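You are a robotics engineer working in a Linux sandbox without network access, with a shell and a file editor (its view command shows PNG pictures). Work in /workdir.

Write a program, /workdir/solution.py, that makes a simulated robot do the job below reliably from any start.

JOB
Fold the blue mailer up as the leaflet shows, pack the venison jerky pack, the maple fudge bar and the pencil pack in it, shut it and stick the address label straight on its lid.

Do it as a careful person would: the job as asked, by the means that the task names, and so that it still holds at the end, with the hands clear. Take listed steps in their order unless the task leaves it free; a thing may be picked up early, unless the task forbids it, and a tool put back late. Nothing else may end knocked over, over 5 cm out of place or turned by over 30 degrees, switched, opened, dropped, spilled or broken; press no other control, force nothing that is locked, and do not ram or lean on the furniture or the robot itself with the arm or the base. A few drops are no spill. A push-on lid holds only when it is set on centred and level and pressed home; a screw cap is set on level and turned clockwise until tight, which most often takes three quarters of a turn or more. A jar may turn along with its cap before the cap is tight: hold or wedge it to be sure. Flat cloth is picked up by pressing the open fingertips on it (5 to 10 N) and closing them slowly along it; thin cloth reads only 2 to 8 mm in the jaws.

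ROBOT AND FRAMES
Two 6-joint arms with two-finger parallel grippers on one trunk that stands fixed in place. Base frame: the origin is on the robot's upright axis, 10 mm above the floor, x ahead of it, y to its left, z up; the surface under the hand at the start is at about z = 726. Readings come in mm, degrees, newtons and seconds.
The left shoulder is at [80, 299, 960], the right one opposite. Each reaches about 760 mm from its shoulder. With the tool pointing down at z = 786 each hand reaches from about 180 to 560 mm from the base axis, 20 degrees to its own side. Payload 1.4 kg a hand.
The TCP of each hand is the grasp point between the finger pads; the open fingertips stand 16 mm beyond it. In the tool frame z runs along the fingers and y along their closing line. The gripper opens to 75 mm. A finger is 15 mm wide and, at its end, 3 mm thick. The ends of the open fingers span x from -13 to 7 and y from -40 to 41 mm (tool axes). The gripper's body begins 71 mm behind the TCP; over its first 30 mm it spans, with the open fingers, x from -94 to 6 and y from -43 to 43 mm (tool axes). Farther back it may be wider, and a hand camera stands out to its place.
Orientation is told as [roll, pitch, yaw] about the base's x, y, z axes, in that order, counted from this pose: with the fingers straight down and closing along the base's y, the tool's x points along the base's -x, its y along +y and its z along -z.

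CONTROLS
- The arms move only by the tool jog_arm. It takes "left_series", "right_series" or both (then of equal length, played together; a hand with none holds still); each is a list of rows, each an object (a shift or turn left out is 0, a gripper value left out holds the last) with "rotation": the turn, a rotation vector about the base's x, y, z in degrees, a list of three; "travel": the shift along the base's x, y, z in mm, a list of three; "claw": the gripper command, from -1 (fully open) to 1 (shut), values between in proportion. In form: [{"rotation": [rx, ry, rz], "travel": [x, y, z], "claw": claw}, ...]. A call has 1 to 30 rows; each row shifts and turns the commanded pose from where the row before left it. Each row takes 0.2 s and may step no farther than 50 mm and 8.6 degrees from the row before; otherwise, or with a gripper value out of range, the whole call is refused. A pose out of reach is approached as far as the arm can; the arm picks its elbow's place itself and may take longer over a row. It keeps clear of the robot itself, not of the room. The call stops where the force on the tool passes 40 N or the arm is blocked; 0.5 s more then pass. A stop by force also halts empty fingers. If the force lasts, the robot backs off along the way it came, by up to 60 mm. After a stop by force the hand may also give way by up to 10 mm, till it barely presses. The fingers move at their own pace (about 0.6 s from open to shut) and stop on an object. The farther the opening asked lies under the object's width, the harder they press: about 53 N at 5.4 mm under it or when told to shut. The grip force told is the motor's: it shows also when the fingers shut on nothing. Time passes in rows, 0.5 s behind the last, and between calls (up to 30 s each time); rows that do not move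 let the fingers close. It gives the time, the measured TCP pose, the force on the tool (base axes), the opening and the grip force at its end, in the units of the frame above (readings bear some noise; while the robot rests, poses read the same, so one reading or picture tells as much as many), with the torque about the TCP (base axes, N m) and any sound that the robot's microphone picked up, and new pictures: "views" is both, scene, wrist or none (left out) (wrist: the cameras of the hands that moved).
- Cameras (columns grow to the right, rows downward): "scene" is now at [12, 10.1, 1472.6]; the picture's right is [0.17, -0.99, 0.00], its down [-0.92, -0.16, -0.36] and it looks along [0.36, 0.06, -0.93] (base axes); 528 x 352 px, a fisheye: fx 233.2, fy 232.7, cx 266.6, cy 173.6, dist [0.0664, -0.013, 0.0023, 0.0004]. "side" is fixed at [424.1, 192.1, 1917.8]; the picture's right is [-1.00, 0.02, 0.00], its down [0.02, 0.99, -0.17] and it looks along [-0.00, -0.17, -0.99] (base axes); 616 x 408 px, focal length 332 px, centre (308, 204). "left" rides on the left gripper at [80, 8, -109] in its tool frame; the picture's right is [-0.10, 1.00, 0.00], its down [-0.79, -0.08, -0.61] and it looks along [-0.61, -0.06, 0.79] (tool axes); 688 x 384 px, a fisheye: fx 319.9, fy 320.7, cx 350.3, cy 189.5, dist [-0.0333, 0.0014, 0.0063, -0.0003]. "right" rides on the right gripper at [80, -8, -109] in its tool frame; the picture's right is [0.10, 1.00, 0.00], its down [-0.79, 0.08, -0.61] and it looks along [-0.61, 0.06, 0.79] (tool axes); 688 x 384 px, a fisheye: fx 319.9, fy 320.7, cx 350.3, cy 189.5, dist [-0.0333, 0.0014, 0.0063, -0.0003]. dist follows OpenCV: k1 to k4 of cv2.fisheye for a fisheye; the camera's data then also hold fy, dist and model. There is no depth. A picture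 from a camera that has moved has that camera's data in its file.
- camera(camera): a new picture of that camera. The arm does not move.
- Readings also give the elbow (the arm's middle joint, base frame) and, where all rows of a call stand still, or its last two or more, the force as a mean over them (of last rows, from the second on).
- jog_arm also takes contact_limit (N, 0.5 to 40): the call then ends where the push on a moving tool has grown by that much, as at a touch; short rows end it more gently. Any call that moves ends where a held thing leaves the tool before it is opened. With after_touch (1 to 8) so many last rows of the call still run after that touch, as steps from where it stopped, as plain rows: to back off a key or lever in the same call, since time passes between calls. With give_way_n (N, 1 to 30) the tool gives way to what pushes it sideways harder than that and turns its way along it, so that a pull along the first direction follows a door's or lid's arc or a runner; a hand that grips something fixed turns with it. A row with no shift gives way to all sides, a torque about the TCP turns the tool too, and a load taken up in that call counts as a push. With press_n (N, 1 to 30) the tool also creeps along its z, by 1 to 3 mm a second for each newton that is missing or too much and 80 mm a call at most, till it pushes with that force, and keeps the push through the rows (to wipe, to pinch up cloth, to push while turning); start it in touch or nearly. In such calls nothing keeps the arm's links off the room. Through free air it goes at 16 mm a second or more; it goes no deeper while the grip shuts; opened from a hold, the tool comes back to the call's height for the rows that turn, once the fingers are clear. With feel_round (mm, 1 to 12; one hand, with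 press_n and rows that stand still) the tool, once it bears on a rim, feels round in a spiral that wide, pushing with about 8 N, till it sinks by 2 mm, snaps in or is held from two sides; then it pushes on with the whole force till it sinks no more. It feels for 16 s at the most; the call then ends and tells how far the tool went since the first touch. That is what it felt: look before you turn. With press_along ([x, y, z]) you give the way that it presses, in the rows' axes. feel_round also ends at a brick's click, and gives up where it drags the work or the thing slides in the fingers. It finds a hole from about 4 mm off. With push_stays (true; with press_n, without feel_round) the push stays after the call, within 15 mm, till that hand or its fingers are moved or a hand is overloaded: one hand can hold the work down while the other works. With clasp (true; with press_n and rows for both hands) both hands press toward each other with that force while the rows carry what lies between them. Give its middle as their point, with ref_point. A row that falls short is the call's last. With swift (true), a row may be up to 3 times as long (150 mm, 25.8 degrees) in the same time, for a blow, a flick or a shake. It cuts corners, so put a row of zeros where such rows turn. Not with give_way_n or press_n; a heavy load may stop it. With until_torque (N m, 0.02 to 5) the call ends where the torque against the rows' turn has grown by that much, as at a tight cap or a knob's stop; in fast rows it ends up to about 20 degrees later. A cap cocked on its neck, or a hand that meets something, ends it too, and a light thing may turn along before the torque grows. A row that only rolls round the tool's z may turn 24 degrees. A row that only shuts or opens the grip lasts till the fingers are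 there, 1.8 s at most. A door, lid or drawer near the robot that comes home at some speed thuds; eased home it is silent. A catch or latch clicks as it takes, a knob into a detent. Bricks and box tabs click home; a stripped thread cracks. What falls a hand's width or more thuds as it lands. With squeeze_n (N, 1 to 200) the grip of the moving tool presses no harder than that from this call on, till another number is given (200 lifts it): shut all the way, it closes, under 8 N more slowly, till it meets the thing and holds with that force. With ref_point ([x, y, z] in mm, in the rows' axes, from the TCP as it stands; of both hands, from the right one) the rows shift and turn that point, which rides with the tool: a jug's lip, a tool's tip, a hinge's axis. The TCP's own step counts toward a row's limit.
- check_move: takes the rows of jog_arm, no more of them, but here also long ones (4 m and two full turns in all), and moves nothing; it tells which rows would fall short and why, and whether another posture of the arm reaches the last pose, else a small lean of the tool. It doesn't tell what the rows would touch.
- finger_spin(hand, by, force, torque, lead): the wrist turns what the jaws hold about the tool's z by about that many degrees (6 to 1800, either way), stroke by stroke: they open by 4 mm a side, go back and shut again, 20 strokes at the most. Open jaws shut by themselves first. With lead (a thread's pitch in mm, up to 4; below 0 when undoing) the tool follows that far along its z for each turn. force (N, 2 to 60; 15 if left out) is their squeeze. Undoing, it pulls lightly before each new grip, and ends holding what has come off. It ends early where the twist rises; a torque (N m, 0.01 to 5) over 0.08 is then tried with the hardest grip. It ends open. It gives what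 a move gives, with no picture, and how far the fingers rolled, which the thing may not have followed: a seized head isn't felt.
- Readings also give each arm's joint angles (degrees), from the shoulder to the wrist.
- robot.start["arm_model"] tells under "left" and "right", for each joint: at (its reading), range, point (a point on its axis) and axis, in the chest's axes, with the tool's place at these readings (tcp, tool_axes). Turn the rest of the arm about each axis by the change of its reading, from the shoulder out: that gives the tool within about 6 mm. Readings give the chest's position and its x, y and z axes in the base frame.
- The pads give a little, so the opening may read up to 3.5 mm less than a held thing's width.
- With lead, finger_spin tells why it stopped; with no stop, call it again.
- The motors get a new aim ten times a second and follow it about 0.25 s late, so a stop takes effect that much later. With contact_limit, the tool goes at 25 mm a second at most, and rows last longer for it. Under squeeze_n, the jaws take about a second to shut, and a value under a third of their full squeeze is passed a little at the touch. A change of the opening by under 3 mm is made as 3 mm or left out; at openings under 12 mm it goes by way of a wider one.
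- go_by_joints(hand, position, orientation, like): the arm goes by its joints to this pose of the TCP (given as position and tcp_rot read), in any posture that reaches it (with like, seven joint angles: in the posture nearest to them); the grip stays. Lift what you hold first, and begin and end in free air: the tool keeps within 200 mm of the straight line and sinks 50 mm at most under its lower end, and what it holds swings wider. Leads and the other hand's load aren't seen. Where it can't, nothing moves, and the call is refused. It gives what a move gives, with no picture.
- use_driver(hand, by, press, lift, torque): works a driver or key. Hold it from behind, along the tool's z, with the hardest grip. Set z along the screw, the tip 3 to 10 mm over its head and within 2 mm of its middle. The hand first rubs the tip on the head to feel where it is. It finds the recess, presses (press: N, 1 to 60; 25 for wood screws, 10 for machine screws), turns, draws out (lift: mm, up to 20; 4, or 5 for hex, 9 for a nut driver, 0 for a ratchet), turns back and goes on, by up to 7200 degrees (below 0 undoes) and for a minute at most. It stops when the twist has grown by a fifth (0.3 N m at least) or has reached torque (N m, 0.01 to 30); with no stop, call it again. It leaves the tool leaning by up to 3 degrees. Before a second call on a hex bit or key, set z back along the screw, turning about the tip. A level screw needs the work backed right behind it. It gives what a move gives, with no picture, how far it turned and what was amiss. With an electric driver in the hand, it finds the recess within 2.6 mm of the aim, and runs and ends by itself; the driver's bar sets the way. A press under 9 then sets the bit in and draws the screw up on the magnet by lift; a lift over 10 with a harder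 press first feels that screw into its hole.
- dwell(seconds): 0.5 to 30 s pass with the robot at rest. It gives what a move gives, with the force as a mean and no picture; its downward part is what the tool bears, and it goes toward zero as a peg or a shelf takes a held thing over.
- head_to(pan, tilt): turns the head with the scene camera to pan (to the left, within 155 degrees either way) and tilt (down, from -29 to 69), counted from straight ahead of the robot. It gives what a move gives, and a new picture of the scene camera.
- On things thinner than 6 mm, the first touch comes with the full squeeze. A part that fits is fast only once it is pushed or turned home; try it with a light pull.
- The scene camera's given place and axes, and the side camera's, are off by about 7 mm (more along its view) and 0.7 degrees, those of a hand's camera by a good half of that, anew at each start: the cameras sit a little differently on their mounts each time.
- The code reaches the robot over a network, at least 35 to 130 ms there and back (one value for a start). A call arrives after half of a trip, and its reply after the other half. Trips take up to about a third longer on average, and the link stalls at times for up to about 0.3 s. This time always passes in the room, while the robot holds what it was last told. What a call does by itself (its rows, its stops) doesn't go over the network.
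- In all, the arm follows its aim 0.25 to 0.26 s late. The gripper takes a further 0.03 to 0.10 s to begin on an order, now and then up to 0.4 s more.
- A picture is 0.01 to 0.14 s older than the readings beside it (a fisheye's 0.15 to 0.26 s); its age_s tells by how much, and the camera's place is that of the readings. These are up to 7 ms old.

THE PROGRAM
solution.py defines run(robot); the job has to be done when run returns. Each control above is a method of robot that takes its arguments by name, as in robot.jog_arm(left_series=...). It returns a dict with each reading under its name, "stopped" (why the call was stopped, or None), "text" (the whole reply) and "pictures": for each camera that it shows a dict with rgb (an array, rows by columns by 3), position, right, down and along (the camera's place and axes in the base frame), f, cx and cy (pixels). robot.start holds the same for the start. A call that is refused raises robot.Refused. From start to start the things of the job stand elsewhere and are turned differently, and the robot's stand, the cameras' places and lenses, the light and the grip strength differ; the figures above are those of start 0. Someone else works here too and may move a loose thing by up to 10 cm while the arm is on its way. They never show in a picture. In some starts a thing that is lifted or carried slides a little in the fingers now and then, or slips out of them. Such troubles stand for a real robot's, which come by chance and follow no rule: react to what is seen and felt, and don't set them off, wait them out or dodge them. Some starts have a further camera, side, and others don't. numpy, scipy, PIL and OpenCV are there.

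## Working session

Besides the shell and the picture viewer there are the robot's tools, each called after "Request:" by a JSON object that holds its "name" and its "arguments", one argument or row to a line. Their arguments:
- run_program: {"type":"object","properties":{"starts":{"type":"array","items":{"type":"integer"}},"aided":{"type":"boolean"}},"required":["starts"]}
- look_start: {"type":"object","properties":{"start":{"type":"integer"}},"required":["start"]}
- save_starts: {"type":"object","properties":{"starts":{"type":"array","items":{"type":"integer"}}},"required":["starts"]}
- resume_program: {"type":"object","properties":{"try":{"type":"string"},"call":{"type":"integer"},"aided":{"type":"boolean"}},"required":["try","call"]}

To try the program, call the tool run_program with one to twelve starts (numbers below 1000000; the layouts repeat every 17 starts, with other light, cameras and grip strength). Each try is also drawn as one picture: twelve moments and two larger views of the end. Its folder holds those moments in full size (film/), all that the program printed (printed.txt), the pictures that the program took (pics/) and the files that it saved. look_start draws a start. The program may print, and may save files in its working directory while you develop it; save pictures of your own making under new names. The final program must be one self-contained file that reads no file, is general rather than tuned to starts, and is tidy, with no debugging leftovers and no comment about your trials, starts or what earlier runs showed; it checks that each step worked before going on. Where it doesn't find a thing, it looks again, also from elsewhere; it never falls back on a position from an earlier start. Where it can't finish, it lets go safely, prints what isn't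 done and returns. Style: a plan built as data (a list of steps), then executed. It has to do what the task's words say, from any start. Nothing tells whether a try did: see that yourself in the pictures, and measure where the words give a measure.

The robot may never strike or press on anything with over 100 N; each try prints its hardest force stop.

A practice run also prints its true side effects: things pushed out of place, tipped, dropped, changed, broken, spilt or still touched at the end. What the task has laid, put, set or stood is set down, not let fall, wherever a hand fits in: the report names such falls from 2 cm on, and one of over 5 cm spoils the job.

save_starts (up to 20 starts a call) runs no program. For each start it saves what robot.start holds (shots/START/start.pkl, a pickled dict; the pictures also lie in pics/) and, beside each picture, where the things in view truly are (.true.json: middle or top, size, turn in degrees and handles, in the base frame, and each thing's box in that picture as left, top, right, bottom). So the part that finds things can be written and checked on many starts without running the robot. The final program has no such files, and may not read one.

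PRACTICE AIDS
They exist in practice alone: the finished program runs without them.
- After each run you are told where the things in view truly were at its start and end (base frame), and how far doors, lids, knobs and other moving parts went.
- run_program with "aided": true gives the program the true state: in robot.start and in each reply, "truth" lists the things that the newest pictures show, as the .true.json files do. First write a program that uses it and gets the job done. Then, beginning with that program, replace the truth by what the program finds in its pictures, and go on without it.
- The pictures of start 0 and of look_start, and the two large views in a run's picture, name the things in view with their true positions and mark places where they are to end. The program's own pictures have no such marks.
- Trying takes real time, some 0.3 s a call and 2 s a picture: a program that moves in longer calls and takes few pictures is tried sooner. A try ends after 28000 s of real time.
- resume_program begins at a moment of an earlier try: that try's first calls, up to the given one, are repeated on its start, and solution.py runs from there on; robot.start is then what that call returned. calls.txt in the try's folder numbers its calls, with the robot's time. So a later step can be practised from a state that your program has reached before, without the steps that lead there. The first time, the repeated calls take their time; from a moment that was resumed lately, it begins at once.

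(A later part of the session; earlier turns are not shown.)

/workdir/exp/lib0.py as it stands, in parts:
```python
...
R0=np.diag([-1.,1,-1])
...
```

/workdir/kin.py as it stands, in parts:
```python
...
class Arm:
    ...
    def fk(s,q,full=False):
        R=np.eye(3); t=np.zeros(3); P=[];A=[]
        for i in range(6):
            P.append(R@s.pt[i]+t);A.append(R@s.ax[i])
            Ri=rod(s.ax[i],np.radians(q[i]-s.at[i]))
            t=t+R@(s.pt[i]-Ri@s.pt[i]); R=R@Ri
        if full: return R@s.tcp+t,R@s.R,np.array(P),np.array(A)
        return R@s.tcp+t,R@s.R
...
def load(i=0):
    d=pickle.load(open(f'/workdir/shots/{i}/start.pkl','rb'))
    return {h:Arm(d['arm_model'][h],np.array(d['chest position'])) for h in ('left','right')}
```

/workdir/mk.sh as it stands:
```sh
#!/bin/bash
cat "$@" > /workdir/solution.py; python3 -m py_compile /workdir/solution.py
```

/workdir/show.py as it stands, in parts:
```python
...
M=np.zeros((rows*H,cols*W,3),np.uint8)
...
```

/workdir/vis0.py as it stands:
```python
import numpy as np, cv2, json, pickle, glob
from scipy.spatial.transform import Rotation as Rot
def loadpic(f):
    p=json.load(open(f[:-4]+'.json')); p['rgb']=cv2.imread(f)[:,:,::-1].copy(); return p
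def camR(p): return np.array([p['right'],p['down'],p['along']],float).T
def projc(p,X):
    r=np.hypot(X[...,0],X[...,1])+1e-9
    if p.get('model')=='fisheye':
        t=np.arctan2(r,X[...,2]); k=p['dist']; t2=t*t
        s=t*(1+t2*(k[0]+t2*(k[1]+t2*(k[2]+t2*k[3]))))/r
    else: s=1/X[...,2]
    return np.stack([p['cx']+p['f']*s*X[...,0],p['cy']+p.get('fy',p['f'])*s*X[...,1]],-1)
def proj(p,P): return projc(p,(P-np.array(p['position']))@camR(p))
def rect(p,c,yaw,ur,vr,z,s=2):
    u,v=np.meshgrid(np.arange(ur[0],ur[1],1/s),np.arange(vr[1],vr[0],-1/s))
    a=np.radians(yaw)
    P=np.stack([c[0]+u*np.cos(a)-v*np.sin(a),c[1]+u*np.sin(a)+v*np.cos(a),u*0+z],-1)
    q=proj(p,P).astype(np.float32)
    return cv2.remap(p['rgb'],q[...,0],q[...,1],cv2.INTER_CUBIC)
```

View /workdir/v/a.png

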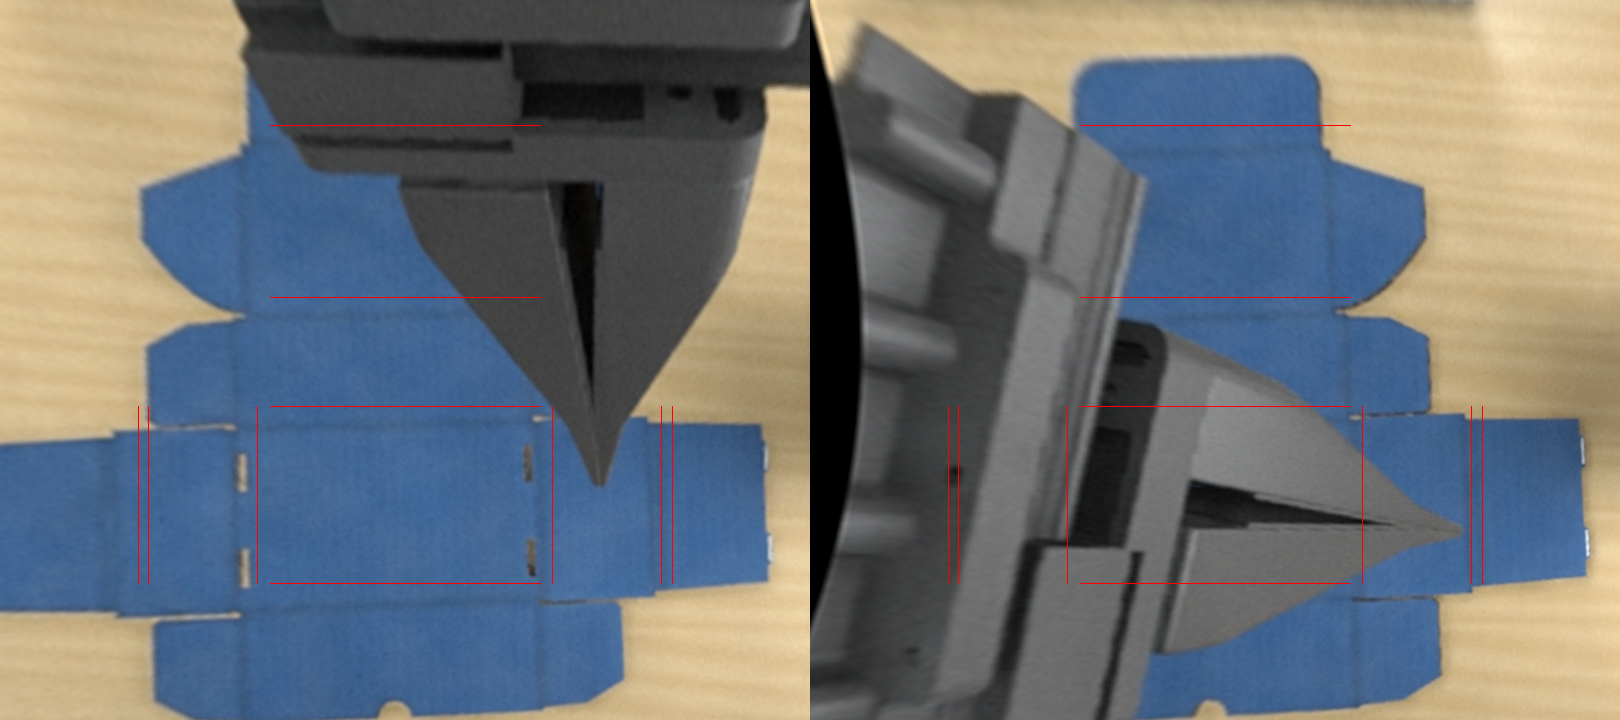

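```bash
cd /workdir; cat > fit0.py <<'E'
from vis0 import *
from scipy.optimize import least_squares
from scipy.ndimage import map_coordinates
np.set_printoptions(precision=1,suppress=True,linewidth=200)
HALF=[(0,-120.5),(6,-122.3),(10,-127),(11,-131.5),(97,-131.5),(97,-129),(124,-129),(150,-114),(150,-59),(178,-59),(178,-55),(247,-55),(247,55),(178,55),(178,59),(150,59),(150,114),(124,129),(97,129),(97,136),(120,149),(137,166),(150,185),(150,220),(90,241),(89,246.5),(83,246.5),(83,293),(78,305),(65,311),(0,311)]
def samples(HALF,step=5):
    P=np.array(HALF+[(-u,v) for u,v in HALF[-2:0:-1]],float)
    S=[];N=[]
    for a,b in zip(P,np.roll(P,-1,0)):
        L=np.linalg.norm(b-a)
        if L<9: continue
        t=(b-a)/L
        for s in np.linspace(3,L-3,max(2,int(L/step))):
            q=a+s*t
            if abs(q[0])>240 and 19<abs(q[1])<45: continue
            S.append(q);N.append([t[1],-t[0]])
    return np.c_[S,np.zeros(len(S))],np.c_[N,np.zeros(len(S))]
def fit(p,C,R,S,N,ranges=(30,20,10,5,4)):
    im=cv2.GaussianBlur(p['rgb'].astype(np.float32),(0,0),0.6)
    ch=(im[...,2]-im[...,0])/(im[...,2]+im[...,0]+20)
    H,W=ch.shape
    for rg in ranges:
        P=S.copy(); facing=((C-P)*N).sum(1)>0; P[:,2]=np.where(facing,-1.5,1.5)
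        q=projc(p,(P-C)@R); T=np.c_[-N[:,1],N[:,0],N[:,2]]
        t=projc(p,(P+T-C)@R)-q; t/=np.linalg.norm(t,axis=1)[:,None]; n=np.c_[t[:,1],-t[:,0]]
        n*=np.sign(((projc(p,(P+N-C)@R)-q)*n).sum(1))[:,None]
        s=np.arange(-rg-6,rg+6.1,0.5); Q=q[:,None]+s[None,:,None]*n[:,None]
        c=map_coordinates(ch,[Q[...,1],Q[...,0]],order=1); r=map_coordinates(im[...,0],[Q[...,1],Q[...,0]],order=1)
        g=np.gradient(r,axis=1)[:,12:-12]; ok=(c[:,:-24]>0.2)&(c[:,18:-6]<-0.05)&(r[:,18:-6]>r[:,:-24]+40)
        gg=np.where(ok,g,0); k=gg.argmax(1); good=(gg.max(1)>5)&(q[:,0]>8)&(q[:,0]<W-8)&(q[:,1]>8)&(q[:,1]<H-8)&(k>0)&(k<g.shape[1]-1)
        i=np.nonzero(good)[0];k=k[i]
        a,b,cc=g[i,k-1],g[i,k],g[i,k+1]; off=s[12:-12][k]+0.5*np.clip(0.5*(a-cc)/np.minimum(a-2*b+cc,-1e-3),-1,1)
        tgt=q[i]+off[:,None]*n[i]
        def res(x): return ((projc(p,(P[i]-C-x[:3])@(Rot.from_rotvec(x[3:]/200).as_matrix()@R))-tgt)*n[i]).sum(1)
        o=least_squares(res,np.zeros(6),loss='cauchy',f_scale=rg/6)
        sc=((projc(p,(P+N-C)@R)-q)*n).sum(1)[i]
        C=C+o.x[:3];R=Rot.from_rotvec(o.x[3:]/200).as_matrix()@R
    return C,R,i,o.fun,sc,facing[i]
def truepose(things):
    PV={'back wall':(0,59),'front wall':(0,-59),'left inner wall':(-178,0),'right inner wall':(178,0),'left outer wall':(-98.2,0),'right outer wall':(98.2,0),'left wall top':(-171.2,0),'right wall top':(171.2,0)}
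    A=[];B=[]
    for t in things.values():
        n=t['name'][12:]
        if n in PV: A.append(PV[n]);B.append(t['pivot'][:2])
    A=np.array(A)@[1,1j];B=np.array(B)@[1,1j]
    a=np.angle(((B-B.mean())*np.conj(A-A.mean())).sum()); c=B.mean()-A.mean()*np.exp(1j*a)
    return np.array([c.real,c.imag,np.mean(things['blue mailer']['foot_top_z'])]),np.degrees(a)
if __name__=='__main__':
  S,N=samples(HALF); out=[]; acc=0;wacc=0
  for st in (11,16,3):
    D=[pickle.load(open(f,'rb')) for f in sorted(glob.glob(f'runs/006_start{st}/s*_cal.pkl'))]
    c,yaw=truepose({t['name']:t for d in D for t in d['truth']}); M=Rot.from_euler('z',yaw,degrees=True).as_matrix()
    for d in D:
        h=list(d['pictures'])[0];p=d['pictures'][h]
        C0=(p['position']-c)@M;R0=M.T@camR(p)
        C,R,i,f,sc,fa=fit(p,C0,R0,S,N)
        tipc=(np.array(d[h+'_position'])-p['position'])@camR(p)
        if st==11: print(st,h,len(i),'%.2f'%np.median(np.abs(f)),'dC',M@(C-C0),'dR',M@Rot.from_matrix(R@R0.T).as_rotvec(degrees=True),'dTCP',M@(C+R@tipc-C0-R0@tipc))
        out.append(dict(st=st,h=h,d={k:v for k,v in d.items() if k!='pictures'},p=p,C=M@C+c,R=M@R,n=len(i),med=np.median(np.abs(f))))
        pp=dict(p,position=C,right=R[:,0],down=R[:,1],along=R[:,2])
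        im=rect(pp,[0,0],0,(-270,270),(-150,330),1.5,3).astype(float)
        ch=np.abs(im[...,2]-im[...,0])/(im[...,2]+im[...,0]+20)
        w=cv2.erode(cv2.morphologyEx((ch>0.12).astype(np.uint8),cv2.MORPH_CLOSE,np.ones((21,21))),np.ones((15,15))).astype(float)
        u,v=np.meshgrid(np.arange(-270,270,1/3),np.arange(330,-150,-1/3)); w*=(C[2]/((u-C[0])**2+(v-C[1])**2+C[2]**2)**1.5*3e4)**3
        if np.median(np.abs(f))<0.6: acc=acc+im*w[...,None];wacc=wacc+w
  acc=acc+np.roll(acc[:,::-1],1,1);wacc=wacc+np.roll(wacc[:,::-1],1,1)
  im=(acc/(wacc[...,None]+1e-12)).astype(np.uint8)[:,:,::-1].copy(); cv2.imwrite('v/flat.png',im)
  P=np.array(HALF); cv2.polylines(im,[np.int32(np.c_[(P[:,0]+270)*3,(330-P[:,1])*3]*16)],False,(0,0,255),1,cv2.LINE_AA,4)
  cv2.imwrite('v/a.png',im[30:-30,780:]); pickle.dump(out,open('cal.pkl','wb'))
E
python3 fit0.py
```

```text
11 right 231 0.38 dC [ 0.1  7.7 -0.9] dR [-2.4 -1.3 -2.5] dTCP [ 3.3  0.6 -0.2]
11 right 179 0.50 dC [ 3.2  4.5 -4.6] dR [-0.9 -0.8 -2.5] dTCP [ 5.1 -0.2 -3.9]
11 right 121 0.48 dC [ 3.6  5.7 -3.9] dR [-0.7 -0.5 -2.6] dTCP [ 4.8  1.  -3.4]
11 right 108 0.26 dC [ 6.4  4.5 10. ] dR [-0.7  2.2 -2.9] dTCP [ 3.1 -1.5  6.2]
11 right 143 0.42 dC [ 4.   8.  -6.1] dR [-1.6 -0.7 -2.4] dTCP [ 5.7  2.6 -5.8]
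11 right 198 0.22 dC [ 0.2  7.6 -0.4] dR [-2.2 -0.9 -2.6] dTCP [2.6 0.7 0. ]
11 right 168 0.24 dC [1.8 5.7 0.9] dR [-2.2 -1.  -2.6] dTCP [ 4.1 -1.3  1.5]
11 right 194 0.41 dC [-7.4  3.1  3.5] dR [-1.5 -1.6 -2.9] dTCP [-0.9 -0.4  2.1]
11 right 156 0.34 dC [-9.7  2.7  8.3] dR [-1.9 -0.1 -3.1] dTCP [-4.3 -1.   5.2]
11 right 232 0.35 dC [-5.6  1.8  2.7] dR [-0.6  0.6 -3. ] dTCP [-0.9 -1.7  1.1]
11 right 218 0.33 dC [0.5 7.6 5.1] dR [-0.7  1.4 -2.8] dTCP [1.1 1.8 2. ]
11 right 172 0.46 dC [ 4.9  1.4 -1.8] dR [-0.8 -0.8 -2.8] dTCP [ 4.6 -3.7 -0.3]
11 right 216 0.39 dC [ 2.2  3.4 -1.6] dR [ 0.7 -0.9 -3. ] dTCP [ 3.3 -2.5  0.4]
11 left 215 0.32 dC [-7.2  4.   6.1] dR [-0.3 -1.6 -3.4] dTCP [-4.2  0.9  7.3]
11 left 168 0.56 dC [-6.6  2.1  5.6] dR [ 0.3 -1.2 -3.5] dTCP [-4.6 -1.   6.9]
11 left 120 0.59 dC [-7.3  1.5  5.7] dR [ 0.7 -1.  -3.5] dTCP [-5.9 -1.5  6.8]
11 left 129 0.41 dC [-8.9  1.8  6.1] dR [ 1.5  0.  -2.8] dTCP [-9.4 -0.5  5.9]
11 left 162 0.40 dC [-6.4  2.3  7.2] dR [-0.  -1.2 -3.4] dTCP [-4.1 -0.2  8.1]
11 left 184 0.24 dC [-8.4  2.8  8.6] dR [ 0.  -1.4 -3.1] dTCP [-5.6  0.7  9.6]
11 left 117 0.38 dC [-8.3  3.9  2.5] dR [-0.1 -2.  -3.1] dTCP [-4.6  0.8  4.3]
11 left 205 0.56 dC [ 5.6  3.5 10.5] dR [ 0.5 -0.7 -3.2] dTCP [ 3.6  4.5 10. ]
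11 left 149 0.35 dC [ 1.5  5.  14.6] dR [ 1.9 -1.4 -2.8] dTCP [-0.8  7.6 11.7]
11 left 166 0.47 dC [0.1 9.4 6.6] dR [ 1.5 -1.8 -2.9] dTCP [-2.8  8.8  5.4]
11 left 171 0.35 dC [-10.8   2.4   1.5] dR [ 1.7 -2.  -2.4] dTCP [-10.3   0.6   3.4]
11 left 169 0.45 dC [-11.1   1.8   3.8] dR [ 0.6 -1.3 -3.3] dTCP [-6.9 -1.4  5.8]
11 left 207 0.39 dC [-9.3  5.9 -1.2] dR [ 2.  -1.5 -2.4] dTCP [-8.3  2.5  1.8]
```

View /workdir/v/a.png

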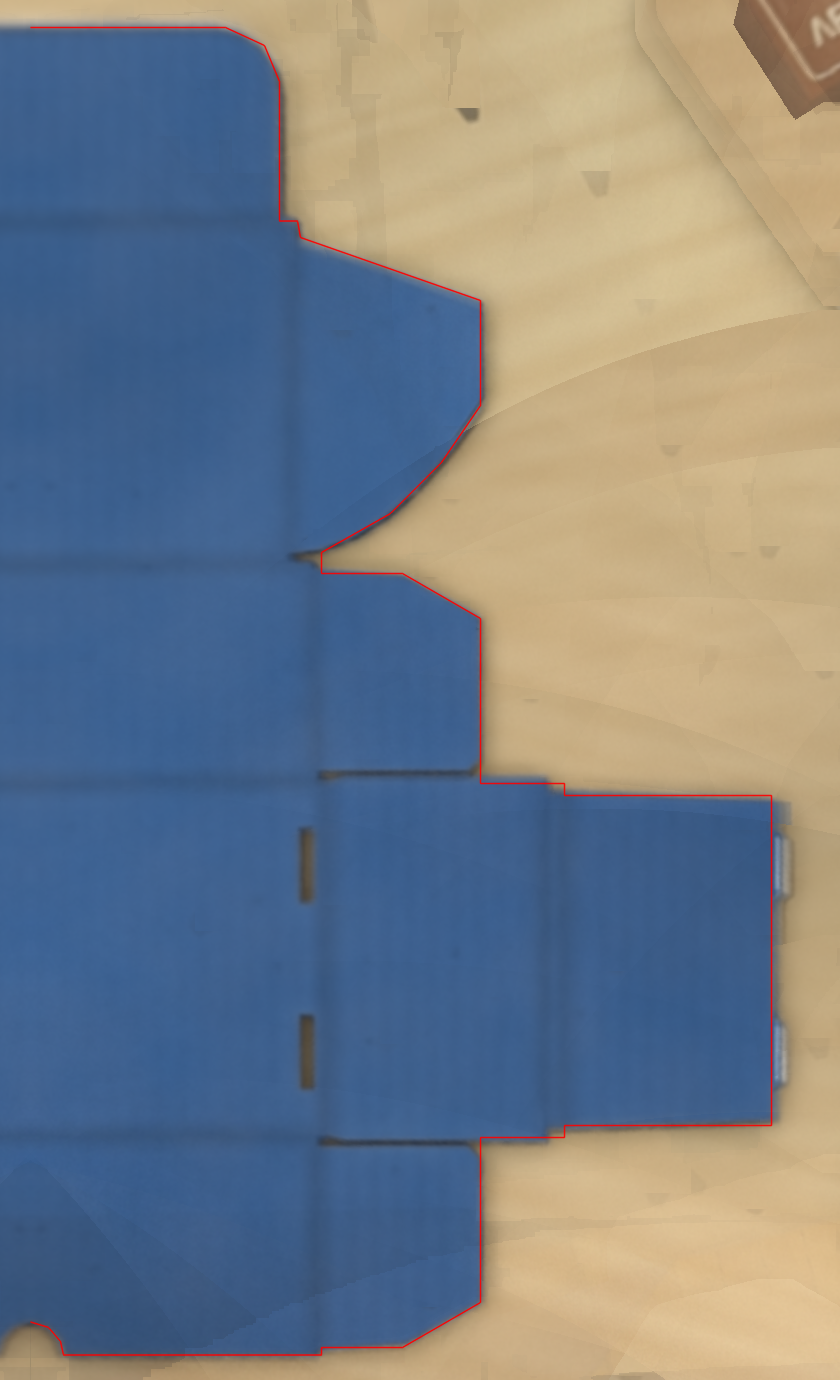

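```bash
cd /workdir; cat > fit1.py <<'E'
from fit0 import *
import fit0
HALF=[(0,-121),(6,-122.5),(10,-127),(10.5,-131.5),(96,-131.5),(96,-129),(124,-129),(150,-114),(150,-60.5),(172,-60.5),(178,-55.5),(247,-54),(247,54),(178,55.5),(172,60.5),(150,60.5),(150,114),(124,129),(97,129),(97,135.5),(110,141),(122,149),(138,166),(150,186),(150,219),(89,240),(89,246.5),(83,246.5),(83,291),(77,305),(63,311),(0,311)]
D=pickle.load(open('cal.pkl','rb'))
S,N=samples(HALF)
TP={}
for st in (11,16,3): TP[st]=truepose({t['name']:t for o in D if o['st']==st for t in o['d']['truth']})
acc=[[] for _ in S]
for o in D:
    c,yaw=TP[o['st']];M=Rot.from_euler('z',yaw,degrees=True).as_matrix()
    C,R,i,f,sc,fa=fit(o['p'],(o['C']-c)@M,M.T@o['R'],S,N,(5,3,3))
    o.update(C=M@C+c,R=M@R,n=len(i),med=np.median(np.abs(f)))
    for a,b,s,x in zip(i,f,sc,fa): acc[a].append((-b/s,x))
print(np.array([o['med'] for o in D])*10)
pickle.dump(D,open('cal.pkl','wb'))
P=np.array(HALF)
for a,b in zip(P[:-1],P[1:]):
    L=np.linalg.norm(b-a);t=(b-a)/L
    q=np.c_[np.abs(S[:,0]),S[:,1]]-a; s=q@t; m=(np.abs(q@[t[1],-t[0]])<0.01)&(s>0)&(s<L)
    if not m.any(): continue
    r=[]
    for mm in (m&(s<L/2),m&(s>=L/2)):
        v=np.array([x for k in np.nonzero(mm)[0] for x in acc[k]]).reshape(-1,2)
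        r+=[np.median(v[v[:,1]==k,0]) if (v[:,1]==k).sum()>5 else np.nan for k in (0,1)]
    print(a,b,np.array(r))
E
python3 fit1.py
```

```text
[2.8 3.7 3.6 1.9 3.2 1.6 2.1 2.9 2.2 2.6 2.7 3.4 2.9 2.3 3.2 3.2 4.2 2.2 1.6 2.7 3.8 3.2 3.5 2.1 3.1 2.8 3.3 2.9 4.3 2.3 3.3 2.2 2.3 3.  1.8 2.9 2.1 3.  2.4 2.  2.7 3.3 3.7 2.1 1.9 2.  4.3 3.3 3.4
 1.7 2.8 2.6 2.2 3.3 4.  3.7 3.7 2.9 1.1 3.7 2.5 3.  2.3 3.4 2.3 3.  3.9 3.7 3.  2.  2.2 2.  2.9 1.7 2.5 1.7 3.4 2.4]
[  10.5 -131.5] [  96.  -131.5] [0.1 0.1 0.1 0.1]
[  96. -129.] [ 124. -129.] [ 0.3  0.2 -0.5 -0.7]
[ 124. -129.] [ 150. -114.] [-0.5 -0.4 -0.3 -0.1]
[ 150. -114.] [150.  -60.5] [-0.1 -0.  -0.2 -0.1]
[150.  -60.5] [172.  -60.5] [-0.2 -0.3 -0.2 -0.3]
[178.  -55.5] [247. -54.] [ 0.3  0.2 -0.3 -0.3]
[247. -54.] [247.  54.] [1.8 0.7 1.8 0.8]
[247.  54.] [178.   55.5] [-0.3 -0.4  0.3  0.3]
[172.   60.5] [150.   60.5] [-0.1 -0.1 -0.  -0.1]
[150.   60.5] [150. 114.] [-0.3 -0.1 -0.2 -0.1]
[150. 114.] [124. 129.] [-0.1  0.1 -0.4 -0.1]
[124. 129.] [ 97. 129.] [-0.7  nan  0.1  nan]
[ 97.  135.5] [110. 141.] [-0.7 -0.6 -0.4 -0.3]
[110. 141.] [122. 149.] [-0.5 -0.5 -0.4 -0.3]
[122. 149.] [138. 166.] [-0.1 -0.2  0.2 -0. ]
[138. 166.] [150. 186.] [0.9 0.5 1.6 1.3]
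[150. 186.] [150. 219.] [1.  0.7 0.9 0.7]
[150. 219.] [ 89. 240.] [-0.9  nan -0.9  nan]
[ 83.  246.5] [ 83. 291.] [-1.1 -0.6 -1.  -0.5]
[ 83. 291.] [ 77. 305.] [-0.1  0.6 -0.2  0.9]
[ 77. 305.] [ 63. 311.] [0.8 nan 1.1 nan]
[ 63. 311.] [  0. 311.] [0.8 nan 0.6 nan]
```

```bash
cd /workdir; sed -i 's/^HALF=.*/HALF=[(0,-121),(6,-122.5),(10,-127),(10.5,-131.5),(96,-131.5),(96,-129.4),(124,-128.3),(150,-114),(150,-60.4),(172,-60.4),(178,-56),(248.3,-53.5),(248.3,53.5),(178,56),(172,60.4),(150,60.4),(150,114),(124,128.3),(97,129.4),(97,136),(110,141.5),(122,149.5),(138,166),(151,184),(151,218),(89,239),(89,246.5),(82.3,246.5),(82.3,291),(77.5,305),(63,311.7),(0,311.7)]/' fit1.py; python3 fit1.py | cut -c1-150 | head -30; cat > fit2.py <<'E'
from fit0 import *
from kin import *
D=pickle.load(open('cal.pkl','rb'))
def grav(A,q):
    p,R,P,Ax=A.fk(q,True)
    cm=[(P[1]+P[2])/2,(P[2]+P[3])/2,(P[3]+P[4])/2,P[5],P[5]+R[:,2]*50]; m=[1.4,1.0,0.47,0.4,0.7]
    t=np.zeros(6)
    for j in range(1,6):
        for k in range(j-1,5): t[j]+=np.cross(cm[k]-P[j],[0,0,-9.81e-3*m[k]])@Ax[j]
    return t
for st in (11,16,3):
  for h in ('right','left'):
    A=load(st)[h]; O=[o for o in D if o['st']==st and o['h']==h]
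    Q=[np.array(o['d'][h+'_joint angles'])[A.J] for o in O]; G=np.array([grav(A,q) for q in Q])
    def res(x,mode,pr=True):
        r=[]
        for o,q,g in zip(O,Q,G):
            pa,Ra=A.fk(q); dq=x[:6]+(x[12:18]*g if mode>0 else 0)+(x[18:24]*np.tanh(g/0.05) if mode>1 else 0)
            pb,Rb=A.fk(q+dq); dR=Rb@Ra.T; tcp=np.array(o['d'][h+'_position'])
            Rc=camR(o['p']); tipc=(tcp-o['p']['position'])@Rc
            Rm=dR@Rc@Rot.from_rotvec(x[9:12],degrees=True).as_matrix(); Cm=tcp+pb-pa+dR@(o['p']['position']-tcp)+Rc@x[6:9]+x[24:27]
            r.append(np.r_[o['C']+o['R']@tipc-Cm-Rm@tipc,3*Rot.from_matrix(o['R']@Rm.T).as_rotvec(degrees=True)])
        if not pr: return np.array(r)
        return np.r_[np.ravel(r),x[:6]/4,x[6:9]/4,x[9:12]/0.6,x[12:18]/1,x[18:24]/2,x[24:27]/2]
    for mode in (0,1,2):
        o=least_squares(res,np.zeros(27),args=(mode,)); r=res(o.x,mode,False)
        np.set_printoptions(precision=2)
        print(st,h,mode,'rms',r.std(0)/[1,1,1,3,3,3],'\n   off',o.x[:6],'cam',o.x[6:12],'c',o.x[13:17],'b',o.x[21:23],'base',o.x[24:]) if mode==2 else print(st,h,mode,'rms',r.std(0)/[1,1,1,3,3,3])
E
python3 fit2.py
```

```text
[1.5 1.6 1.7 1.2 1.6 1.1 1.1 1.8 1.3 1.5 1.9 1.5 2.1 1.5 1.7 2.  2.6 1.2 1.1 1.4 2.4 2.2 2.4 1.3 1.4 1.5 1.5 2.1 2.4 1.1 1.8 1.1 1.5 1.6 1.1 1.6 1.2 1
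 1.4 1.8 1.3 1.4 1.6 2.  2.1 2.1 1.6 0.8 2.3 1.4 1.9 1.6 1.3 1.7 1.8 2.2 1.6 1.6 1.1 1.2 1.4 1.8 1.2 1.5 1.1 1.6 1.3]
[  10.5 -131.5] [  96.  -131.5] [0.1 0.1 0.1 0.1]
[  96.  -129.4] [ 124.  -128.3] [-0.   0.  -0.4 -0.4]
[ 124.  -128.3] [ 150. -114.] [-0.1 -0.1 -0.2 -0.1]
[ 150. -114.] [150.  -60.4] [-0.1 -0.2 -0.2 -0.3]
[150.  -60.4] [172.  -60.4] [-0.1 -0.1 -0.1 -0.2]
[178. -56.] [248.3 -53.5] [-0.  -0.  -0.2 -0.2]
[248.3 -53.5] [248.3  53.5] [0.5 0.6 0.5 0.5]
[248.3  53.5] [178.  56.] [-0.1 -0.2  0.   0. ]
[172.   60.4] [150.   60.4] [-0. -0.  0. -0.]
[150.   60.4] [150. 114.] [-0.2 -0.3 -0.2 -0.2]
[150. 114.] [124.  128.3] [-0.1  0.1 -0.   0.1]
[124.  128.3] [ 97.  129.4] [-0.3  nan  0.   nan]
[ 97. 136.] [110.  141.5] [-0.  -0.1  0.1  0.2]
[110.  141.5] [122.  149.5] [-0.   0.1  0.   0.1]
[122.  149.5] [138. 166.] [0.2 0.1 0.3 0.1]
[138. 166.] [151. 184.] [0.2 0.1 0.2 0. ]
[151. 184.] [151. 218.] [-0.1 -0.1 -0.2 -0.2]
[151. 218.] [ 89. 239.] [-0.5  nan -0.2  nan]
[ 82.3 246.5] [ 82.3 291. ] [-0.4 -0.  -0.3  0. ]
[ 82.3 291. ] [ 77.5 305. ] [-0.   0.7 -0.2  0.6]
[ 77.5 305. ] [ 63.  311.7] [0.1 nan 1.  nan]
[ 63.  311.7] [  0.  311.7] [0.5 nan 0.5 nan]
11 right 0 rms [0.75 0.87 0.97 0.19 0.39 0.1 ]
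11 right 1 rms [0.47 0.62 0.8  0.2  0.19 0.1 ]
11 right 2 rms [0.45 0.62 0.79 0.2  0.17 0.1 ] 
   off [ 0.21 -1.03  0.61 -0.54  1.16  3.13] cam [ 1.11  1.86  1.07  0.11 -0.06 -0.05] c [ 0.06  0.04  0.51 -0.12] b [0.16 0.03] base [ 2.25 -0.89 -0.18]
11 left 0 rms [0.92 0.85 0.79 0.2  0.32 0.12]
11 left 1 rms [0.55 0.55 0.71 0.15 0.15 0.12]
11 left 2 rms [0.56 0.52 0.69 0.15 0.15 0.12] 
   off [ 0.31 -1.04  0.54 -0.66  1.15 -2.8 ] cam [-0.36 -2.9  -9.46 -0.19 -0.07  0.06] c [ 0.07  0.    0.59 -0.24] b [0.14 0.06] base [-0.2  -3.15  0.76]
16 right 0 rms [0.87 1.17 0.58 0.28 0.35 0.12]
16 right 1 rms [0.37 1.01 0.52 0.22 0.21 0.12]
16 right 2 rms [0.34 0.99 0.53 0.21 0.21 0.11] 
   off [-0.04 -0.74  0.2   1.28  0.21  2.22] cam [ 1.48  2.62  7.71 -0.08  0.41  0.25] c [ 0.03  0.12  0.48 -1.1 ] b [0.08 0.11] base [ 8.05 -1.11 -1.92]
16 left 0 rms [0.57 0.9  1.17 0.22 0.23 0.13]
16 left 1 rms [0.44 0.72 1.17 0.21 0.11 0.13]
16 left 2 rms [0.47 0.73 1.17 0.19 0.1  0.12] 
   off [ 0.18 -0.31 -0.08  0.52  0.59  1.18] cam [-0.58 -1.46 -5.47  0.14  0.1   0.08] c [ 0.01  0.14  0.3  -0.05] b [0.07 0.1 ] base [ 4.82  0.8  -0.38]
3 right 0 rms [0.97 1.3  1.1  0.27 0.28 0.13]
3 right 1 rms [0.76 1.09 0.72 0.29 0.17 0.13]
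3 right 2 rms [0.72 1.08 0.73 0.29 0.16 0.13] 
   off [ 0.22 -1.58  0.47 -1.93  0.58  3.06] cam [ 4.29  2.73 -4.66 -0.48 -0.08 -0.18] c [0.11 0.05 0.46 0.7 ] b [ 0.08 -0.07] base [-4.43 -0.89 -0.93]
3 left 0 rms [3.7  3.81 1.51 0.29 0.41 0.53]
3 left 1 rms [3.57 3.78 1.27 0.18 0.28 0.54]
3 left 2 rms [3.45 3.83 1.19 0.19 0.3  0.54] 
   off [ 0.23  0.78 -3.45  6.84 -0.9   1.54] cam [ 0.2  -1.73  7.17  0.13 -0.21 -0.11] c [-0.01  0.52 -0.34  0.31] b [ 0.36 -0.04] base [16.43  3.55 -4.36]
```

```bash
cd /workdir
cat > exp/lib1.py <<'E'
import numpy as np, json, pickle
from scipy.spatial.transform import Rotation as Rot
np.set_printoptions(precision=1,suppress=True,linewidth=200)
R0=np.diag([-1.,1,-1])
def rpy2R(rpy): return Rot.from_euler('xyz',rpy,degrees=True).as_matrix()@R0
def R2rpy(R): return Rot.from_matrix(R@R0).as_euler('xyz',degrees=True)
def rod(a,t):
    K=np.array([[0,-a[2],a[1]],[a[2],0,-a[0]],[-a[1],a[0],0]])
    return np.eye(3)+np.sin(t)*K+(1-np.cos(t))*K@K
def RX(a): return rod([1,0,0],np.radians(a))
def RY(a): return rod([0,1,0],np.radians(a))
def RZ(a): return rod([0,0,1],np.radians(a))
def rv(R): return Rot.from_matrix(R).as_rotvec(degrees=True)
def log(*a):
    with open('log.txt','a') as f: print(*a,file=f)
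class Arm:
    J=[0,1,3,4,5,6]
    def __init__(s,m,chest):
        s.at=np.array(m['at'])[s.J]; s.rng=np.array(m['range'])[s.J]; s.pt=np.array(m['point'])[s.J]+chest
        s.ax=np.array(m['axis'])[s.J]; s.ax/=np.linalg.norm(s.ax,axis=1)[:,None]
        s.tcp=np.array(m['tcp'])+chest; s.R=Rot.from_matrix(np.array(m['tool_axes']).T).as_matrix(); s.off=np.zeros(6)
    def fk(s,q,full=False):
        R=np.eye(3); t=np.zeros(3); P=[];A=[]
        for i in range(6):
            P.append(R@s.pt[i]+t);A.append(R@s.ax[i])
            Ri=rod(s.ax[i],np.radians(q[i]-s.at[i]))
            t=t+R@(s.pt[i]-Ri@s.pt[i]); R=R@Ri
        if full: return R@s.tcp+t,R@s.R,np.array(P),np.array(A)
        return R@s.tcp+t,R@s.R
    def ik(s,p,R,q0=None,it=60):
        q=np.array(q0 if q0 is not None else [0,35,95,45,90,0],float)
        for k in range(it):
            pp,RR,P,A=s.fk(q,True)
            e=np.r_[p-pp,200*Rot.from_matrix(R@RR.T).as_rotvec()]
            if np.abs(e).max()<0.03: break
            Jm=np.vstack([np.cross(A,pp-P).T,200*A.T])
            dq=np.degrees(np.linalg.solve(Jm.T@Jm+25*np.eye(6),Jm.T@e))
            q=q+dq*min(1,25/np.abs(dq).max())
        m=np.minimum(q-s.rng[:,0],s.rng[:,1]-q).min()
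        if np.abs(e).max()>0.5: m=-99
        return q,m
    def dq(s,q):
        p,R,P,Ax=s.fk(q,True)
        cm=[(P[1]+P[2])/2,(P[2]+P[3])/2,(P[3]+P[4])/2,P[5],P[5]+R[:,2]*50]; m=[1.4,1.0,0.47,0.4,0.7]
        t=np.zeros(6)
        for j in range(1,6):
            for k in range(j-1,5): t[j]+=np.cross(cm[k]-P[j],[0,0,-9.81e-3*m[k]])@Ax[j]
        return s.off+t*[0,0.05,0.08,0.5,0,0]+np.tanh(t/0.05)*[0,0,0,0.11,0.05,0]
def O(turn=0,lean=0,toward=0):
    """tool orientation in mailer frame: camera toward -v at turn 0; hand (wrist) leans by lean toward azimuth (0=+u,90=+v)"""
    return RZ(toward)@RY(lean)@RZ(-toward)@RZ(turn+90)@R0
TIP=np.array([0,0,16.])
HS=('left','right')
class Dev:
    def __init__(s,robot):
        s.robot=robot; s.r=robot.start; s.n=0; s.T={}; s.k=0
        s.A={h:Arm(CAL['model'][h],np.array(CAL['chest'])) for h in HS}
        for h in HS: s.A[h].off=np.array(CAL[h][:6])
        s.c=np.array(CAL['c']); s.M=RZ(CAL['yaw'])
        s.cmd={}; s.goal={}; s.q={}; s.ref={h:TIP for h in HS}
        for h in HS: s.sync(h)
        if s.r['t']==0:
            for h in HS: s.cmd[h]=(s.cmd[h][0],R0)
        s.truth()
    def frame(s,c=None,yaw=None):
        t=s.T['blue mailer']; s.c=np.r_[t['centre'][:2] if c is None else c,s.c[2]]; s.M=RZ(t['yaw'] if yaw is None else yaw)
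    def read(s,h): return np.array(s.r[h+'_position']),rpy2R(s.r[h+'_tcp_rot'])
    def true(s,h):
        A=s.A[h]; q=np.array(s.r[h+'_joint angles'])[A.J]; p,R=s.read(h)
        pa,Ra=A.fk(q); pb,Rb=A.fk(q+A.dq(q)); return p+pb-pa,Rb@Ra.T@R
    def at(s,h):
        p,R=s.true(h); return (p+R@s.ref[h]-s.c)@s.M
    def sync(s,h): s.cmd[h]=s.read(h); s.goal[h]=s.true(h); s.q[h]=np.array(s.r[h+'_joint angles'])[Arm.J]
    def tocmd(s,h,p,R):
        A=s.A[h]; q,m=A.ik(p,R,s.q[h])
        if m<2: log('   margin',h,m,q)
        if m>-99: s.q[h]=q
        q=s.q[h]; pa,Ra=A.fk(q); pb,Rb=A.fk(q-A.dq(q)); return p+pb-pa,Rb@Ra.T@R
    def go(s,*steps,v=30,w=6,tag='',views=None,rest=0,**kw):
        """steps: dicts l=/r= (pos,R,claw,ref) played in step"""
        rows={h:[] for h in HS}; used=set()
        for st in steps:
            seg={}; n=st.get('n',1)
            for h in HS:
                if h[0] not in st: continue
                used.add(h); wp=tuple(st[h[0]])+(None,)*3
                if wp[3] is not None: s.ref[h]=np.array(wp[3],float)
                p0,Ra=s.goal[h]; p0=p0+Ra@s.ref[h]
                p=p0 if wp[0] is None else s.c+s.M@np.array(wp[0],float)
                R=Ra if wp[1] is None else s.M@wp[1]; r=rv(R@Ra.T)
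                n=max(n,int(max(np.linalg.norm(p-p0)/st.get('v',v),np.linalg.norm(r)/w)-1e-6)+1)
                seg[h]=(p0,Ra,p,r,wp[2])
            for h in HS:
                if h not in seg: rows[h]+=[{}]*n; continue
                p0,Ra,p,r,claw=seg[h]
                for i in range(1,n+1):
                    R=Rot.from_rotvec(r*i/n,degrees=True).as_matrix()@Ra; s.goal[h]=(p0+(p-p0)*i/n-R@s.ref[h],R)
                    c=s.tocmd(h,*s.goal[h])
                    row={'travel':(c[0]-s.cmd[h][0]).tolist(),'rotation':rv(c[1]@s.cmd[h][1].T).tolist()}; s.cmd[h]=c
                    if claw is not None and i==1: row['claw']=1-2*claw/75
                    rows[h].append(row)
        for h in used: rows[h]+=[{}]*rest
        n=max(len(rows[h]) for h in used)
        for i in range(0,n,30):
            k=dict(kw)
            if views and i+30>=n: k['views']=views
            hs=HS if 'views' in k and not kw else used
            s.r=s.robot.jog_arm(**{h+'_series':(rows[h]+[{}]*rest)[:n][i:i+30] for h in hs},**k); s.n+=1
            if s.r['stopped'] or 'out of reach' in s.r['text']: break
        s.report(tag,sorted(used))
        if s.r['stopped'] or 'out of reach' in s.r['text']:
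            for h in used: s.sync(h)
        return s.r
    def report(s,tag,hands):
        for h in hands:
            g=(s.goal[h][0]+s.goal[h][1]@s.ref[h]-s.c)@s.M
            log(s.n,'t%.0f'%s.r['t'],tag,h[0],'at',s.at(h),'err',s.at(h)-g,'F',np.array(s.r[h+'_ft_force'])@s.M,'g',s.r[h+'_grip_width'])
        ex=[l[:150] for l in s.r['text'].split('\n') if not l.startswith(('t:','left_','right_','chest','head pan')) and 'allow a turn' not in l]
        if ex: log('    !!',ex)
        t=s.truth()
        if t: log('    ',t)
        if s.r.get('pictures'):
            s.k+=1; log('     pic',s.k)
            pickle.dump(dict(s.r),open('s%03d_%s.pkl'%(s.k,tag),'wb'))
        with open('state.txt','a') as f: print(s.n,repr(dict(cmd={h:[x.tolist() for x in s.cmd[h]] for h in HS},goal={h:[x.tolist() for x in s.goal[h]] for h in HS},c=s.c.tolist(),M=s.M.tolist(),n=s.n)),file=f)
    def restore(s,S):
        s.cmd={h:tuple(map(np.array,S['cmd'][h])) for h in HS}; s.goal={h:tuple(map(np.array,S['goal'][h])) for h in HS}; s.c=np.array(S['c']); s.M=np.array(S['M']); s.n=S['n']
    def truth(s):
        out=[]
        for t in s.r.get('truth') or []:
            old=s.T.get(t['name'],{}); s.T[t['name']]=t
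            if 'now' in t and abs(t['now']-old.get('now',0))>0.5: out.append('%s=%.0f'%(''.join(w[0] for w in t['name'].split()[2:]),t['now']))
            if 'tilt' in t and old and any(t[k]!=old[k] for k in ('centre','yaw','tilt')): out.insert(0,'%s%s y%s t%s'%(t['name'][:6],t['centre'],t['yaw'],t['tilt']))
        return ' '.join(out)
    def cam(s,c='side',tag=''):
        r=s.robot.camera(camera=c); s.n+=1
        s.r={**s.r,**r}; s.r['text']=''; s.report(tag,[]); return r
def L(*a,**k): return dict(l=a,**k)
def R(*a,**k): return dict(r=a,**k)
E
cat > fit3.py <<'E'
from fit0 import *
import sys; sys.path.insert(0,'exp')
from lib1 import Arm
D=pickle.load(open('cal.pkl','rb'))
np.set_printoptions(precision=2)
for st in (11,16,3):
  S=pickle.load(open(f'shots/{st}/start.pkl','rb'))
  c,yaw=truepose({t['name']:t for o in D if o['st']==st for t in o['d']['truth']})
  CAL=dict(model=S['arm_model'],chest=S['chest position'])
  AA={h:Arm(S['arm_model'][h],np.array(S['chest position'])) for h in ('left','right')}
  O=[o for o in D if o['st']==st]
  def res(X,pr=True):
        r=[]
        for o in O:
            h=o['h'];A=AA[h];x=X[:12] if h=='left' else X[12:24]; q=np.array(o['d'][h+'_joint angles'])[A.J]
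            if 'dq' not in o: o['dq']=A.dq(q)
            pa,Ra=A.fk(q); pb,Rb=A.fk(q+o['dq']+x[:6]); dR=Rb@Ra.T; tcp=np.array(o['d'][h+'_position'])
            Rc=camR(o['p']); tipc=(tcp-o['p']['position'])@Rc
            Rm=dR@Rc@Rot.from_rotvec(x[9:12],degrees=True).as_matrix(); Cm=tcp+pb-pa+dR@(o['p']['position']-tcp+Rc@x[6:9])+X[24:27]
            r.append(np.r_[o['C']+o['R']@tipc-Cm-Rm@tipc,3*Rot.from_matrix(o['R']@Rm.T).as_rotvec(degrees=True)])
        if not pr: return np.array(r)
        return np.r_[np.ravel(r),X[:24]/np.tile([1,1,1,2,2,4,3,3,7,.4,.4,.4],2)*0.6,X[24:27]/0.5]
  o=least_squares(res,np.zeros(27),loss='soft_l1'); r=res(o.x,False)
  print(st,np.median(np.abs(r),0)*1.5,'\n',o.x[:12],'\n',o.x[12:24],o.x[24:],c,yaw)
  CAL.update(left=o.x[:12].tolist(),right=o.x[12:24].tolist(),c=(c-o.x[24:]-[0,0,1.5]).tolist(),yaw=float(yaw))
  open(f'exp/cal{st}.py','w').write('CAL='+repr(CAL)+'\n')
E
python3 fit3.py
cat > exp/e1.py <<'E'
def run(robot):
    d=Dev(robot)
    d.go(dict(l=([-262,0,120],O(),0),r=([50,0,60],O(),0)),tag='a')
    d.go(R([50,0,10]),R([50,0,-6],v=5),tag='press',rest=2)
    for o,n in ((O(),'v'),(O(0,25,180),'y25'),(O(0,25,90),'x25'),(O(0,25,-90),'x-25')):
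        d.go(L([-262,-60,15],o))
        for z in (4,1,-2,-5):
            d.go(L([-262,-60,z]),tag=n,rest=3)
        d.go(L([-262,-60,15],o))
    o=O(0,25,180)
    d.go(L([-256,0,15],o),L([-256,0,1.5],v=5),rest=2,tag='dn',views='wrist')
    for u in (252,248,244,240):
        d.go(L([-u,0,2.5]),rest=2,tag='in',views='wrist')
    for z in (5,8,12,20):
        d.go(L([-240+z/8,0,z]),v=2,rest=2,tag='up',views='wrist')
    d.go(L([-220,0,20]),v=3,rest=2,tag='in',views='wrist')
    d.go(L([-180,0,60]),v=6,rest=2,tag='in',views='wrist')
    d.go(L([-280,0,60]),v=16,rest=2,tag='out',views='wrist')
E
./mk.sh exp/cal11.py exp/lib1.py exp/e1.py
```

```text
11 [0.51 0.88 0.73 0.59 0.34 0.36] 
 [ 0.54 -1.07  0.33 -0.67  1.1  -2.59 -1.32 -2.33 -9.95 -0.24 -0.03  0.07] 
 [ 0.17 -0.95  0.29 -0.53  1.17  3.11  1.2   2.25  1.37  0.11 -0.03 -0.05] [ 0.51 -1.12  0.2 ] [351.75  -4.   727.5 ] -88.85707978237899
16 [0.64 1.52 0.62 0.52 0.29 0.41] 
 [ 0.2  -1.2   0.53  0.61  0.63  1.2  -0.27 -2.22 -5.24  0.14  0.1   0.08] 
 [-0.23 -1.03  0.14  1.43  0.23  2.05  1.57  2.14  9.06 -0.08  0.42  0.23] [ 6.63 -0.04 -0.73] [315.   -69.25 738.5 ] -72.7013900012907
3 [2.33 3.06 2.97 0.47 0.61 0.68] 
 [-0.59  2.53 -5.85  7.97 -0.89  0.81  1.87  0.9  11.99  0.34 -0.13 -0.19] 
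 [ 0.27 -1.68  1.28 -2.37  0.55  3.12  4.23  1.6  -6.15 -0.58 -0.11 -0.22] [ 0.18 -0.11 -0.18] [374.88  26.25 736.5 ] -102.37363326678594
```

Request:
{"name": "run_program", "arguments": {
  "starts": [11],
  "aided": true
}}

```text
start 11: the program ran to its end; ended at 56 s after 38 calls; force stops 0; side effects: camp box is still touched; picture: runs/007_start11/film.png
truly, at the start (base frame, mm): blue mailer middle [352.0, -4.0, 727.0], turned -89.0 degrees; venison jerky pack middle [437.0, 415.0, 738.0], turned -109.0 degrees; blue mailer inside top [356.0, -4.0, 729.0], turned -89.0 degrees; maple fudge bar middle [512.0, 386.0, 738.0], turned -111.0 degrees; pencil pack middle [586.0, 357.0, 738.0], turned -113.0 degrees; address label middle [381.0, -385.0, 801.0], turned -88.0 degrees; blue mailer front wall middle [256.0, -6.0, 727.0], turned to 0.0 degrees (shut 90.0, open 0.0); blue mailer right front ear middle [260.0, -127.0, 727.0], turned to -0.0 degrees (shut 90.0, open 0.0); blue mailer left front ear middle [255.0, 116.0, 727.0], turned to -0.0 degrees (shut 90.0, open 0.0); blue mailer right outer wall middle [354.0, -139.0, 727.0], turned to -0.0 degrees (shut 90.0, open 0.0); blue mailer left outer wall middle [349.0, 131.0, 727.0], turned to -0.0 degrees (shut 90.0, open 0.0); blue mailer right wall top middle [355.0, -179.0, 727.0], turned to 0.0 degrees (shut 90.0, open 0.0); blue mailer back wall middle [447.0, -2.0, 727.0], turned to -0.0 degrees (shut 90.0, open 0.0); blue mailer right back ear middle [448.0, -123.0, 727.0], turned to 0.0 degrees (shut 90.0, open 0.0); blue mailer left wall top middle [348.0, 171.0, 727.0], turned to 0.0 degrees (shut 90.0, open 0.0); blue mailer right inner wall middle [356.0, -218.0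, 727.0], turned to 0.0 degrees (shut 90.0, open 0.0)
truly, at the end (base frame, mm): blue mailer middle [352.0, -4.0, 727.0], turned -89.0 degrees; venison jerky pack middle [437.0, 415.0, 738.0], turned -109.0 degrees; blue mailer inside top [356.0, -4.0, 729.0], turned -89.0 degrees; maple fudge bar middle [512.0, 386.0, 738.0], turned -111.0 degrees; pencil pack middle [586.0, 357.0, 738.0], turned -113.0 degrees; address label middle [381.0, -385.0, 801.0], turned -88.0 degrees; blue mailer right outer wall middle [354.0, -139.0, 727.0], turned to 0.0 degrees (shut 90.0, open 0.0); blue mailer left inner wall middle [348.0, 210.0, 728.0], turned to 0.6 degrees (shut 90.0, open 0.0); blue mailer back wall middle [447.0, -2.0, 727.0], turned to 0.0 degrees (shut 90.0, open 0.0); blue mailer front wall middle [256.0, -6.0, 727.0], turned to 0.0 degrees (shut 90.0, open 0.0); blue mailer right back ear middle [448.0, -123.0, 727.0], turned to 0.0 degrees (shut 90.0, open 0.0); blue mailer right front ear middle [260.0, -127.0, 727.0], turned to 0.0 degrees (shut 90.0, open 0.0); blue mailer right wall top middle [355.0, -179.0, 727.0], turned to -0.0 degrees (shut 90.0, open 0.0); blue mailer left wall top middle [348.0, 171.0, 727.0], turned to 0.8 degrees (shut 90.0, open 0.0); blue mailer right inner wall middle [356.0, -218.0, 727.0], turned to -0.0 degrees (shut 90.0, open 0.0); blue mailer left outer wall middle [349.0, 131.0, 727.0], turned to 0.2 degrees (shut 90.0, open 0.0)
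truly, parts that move: blue mailer front wall turns from 90 (shut) to 0 (open) degrees: 0 at the start, 0 to 0 on the way, 0 at the end; blue mailer right front ear turns from 90 (shut) to 0 (open) degrees: -0 at the start, -0 to -0 on the way, 0 at the end; blue mailer left front ear turns from 90 (shut) to 0 (open) degrees: -0 at the start, -0 to -0 on the way, -0 at the end; blue mailer right outer wall turns from 90 (shut) to 0 (open) degrees: -0 at the start, -0 to -0 on the way, 0 at the end; blue mailer left outer wall turns from 90 (shut) to 0 (open) degrees: -0 at the start, -0 to 0.8 on the way, 0.2 at the end; blue mailer right wall top turns from 90 (shut) to 0 (open) degrees: 0 at the start, 0 to 0 on the way, -0 at the end; blue mailer back wall turns from 90 (shut) to 0 (open) degrees: -0 at the start, -0 to -0 on the way, 0 at the end; blue mailer right back ear turns from 90 (shut) to 0 (open) degrees: 0 at the start, 0 to 0 on the way, 0 at the end
```

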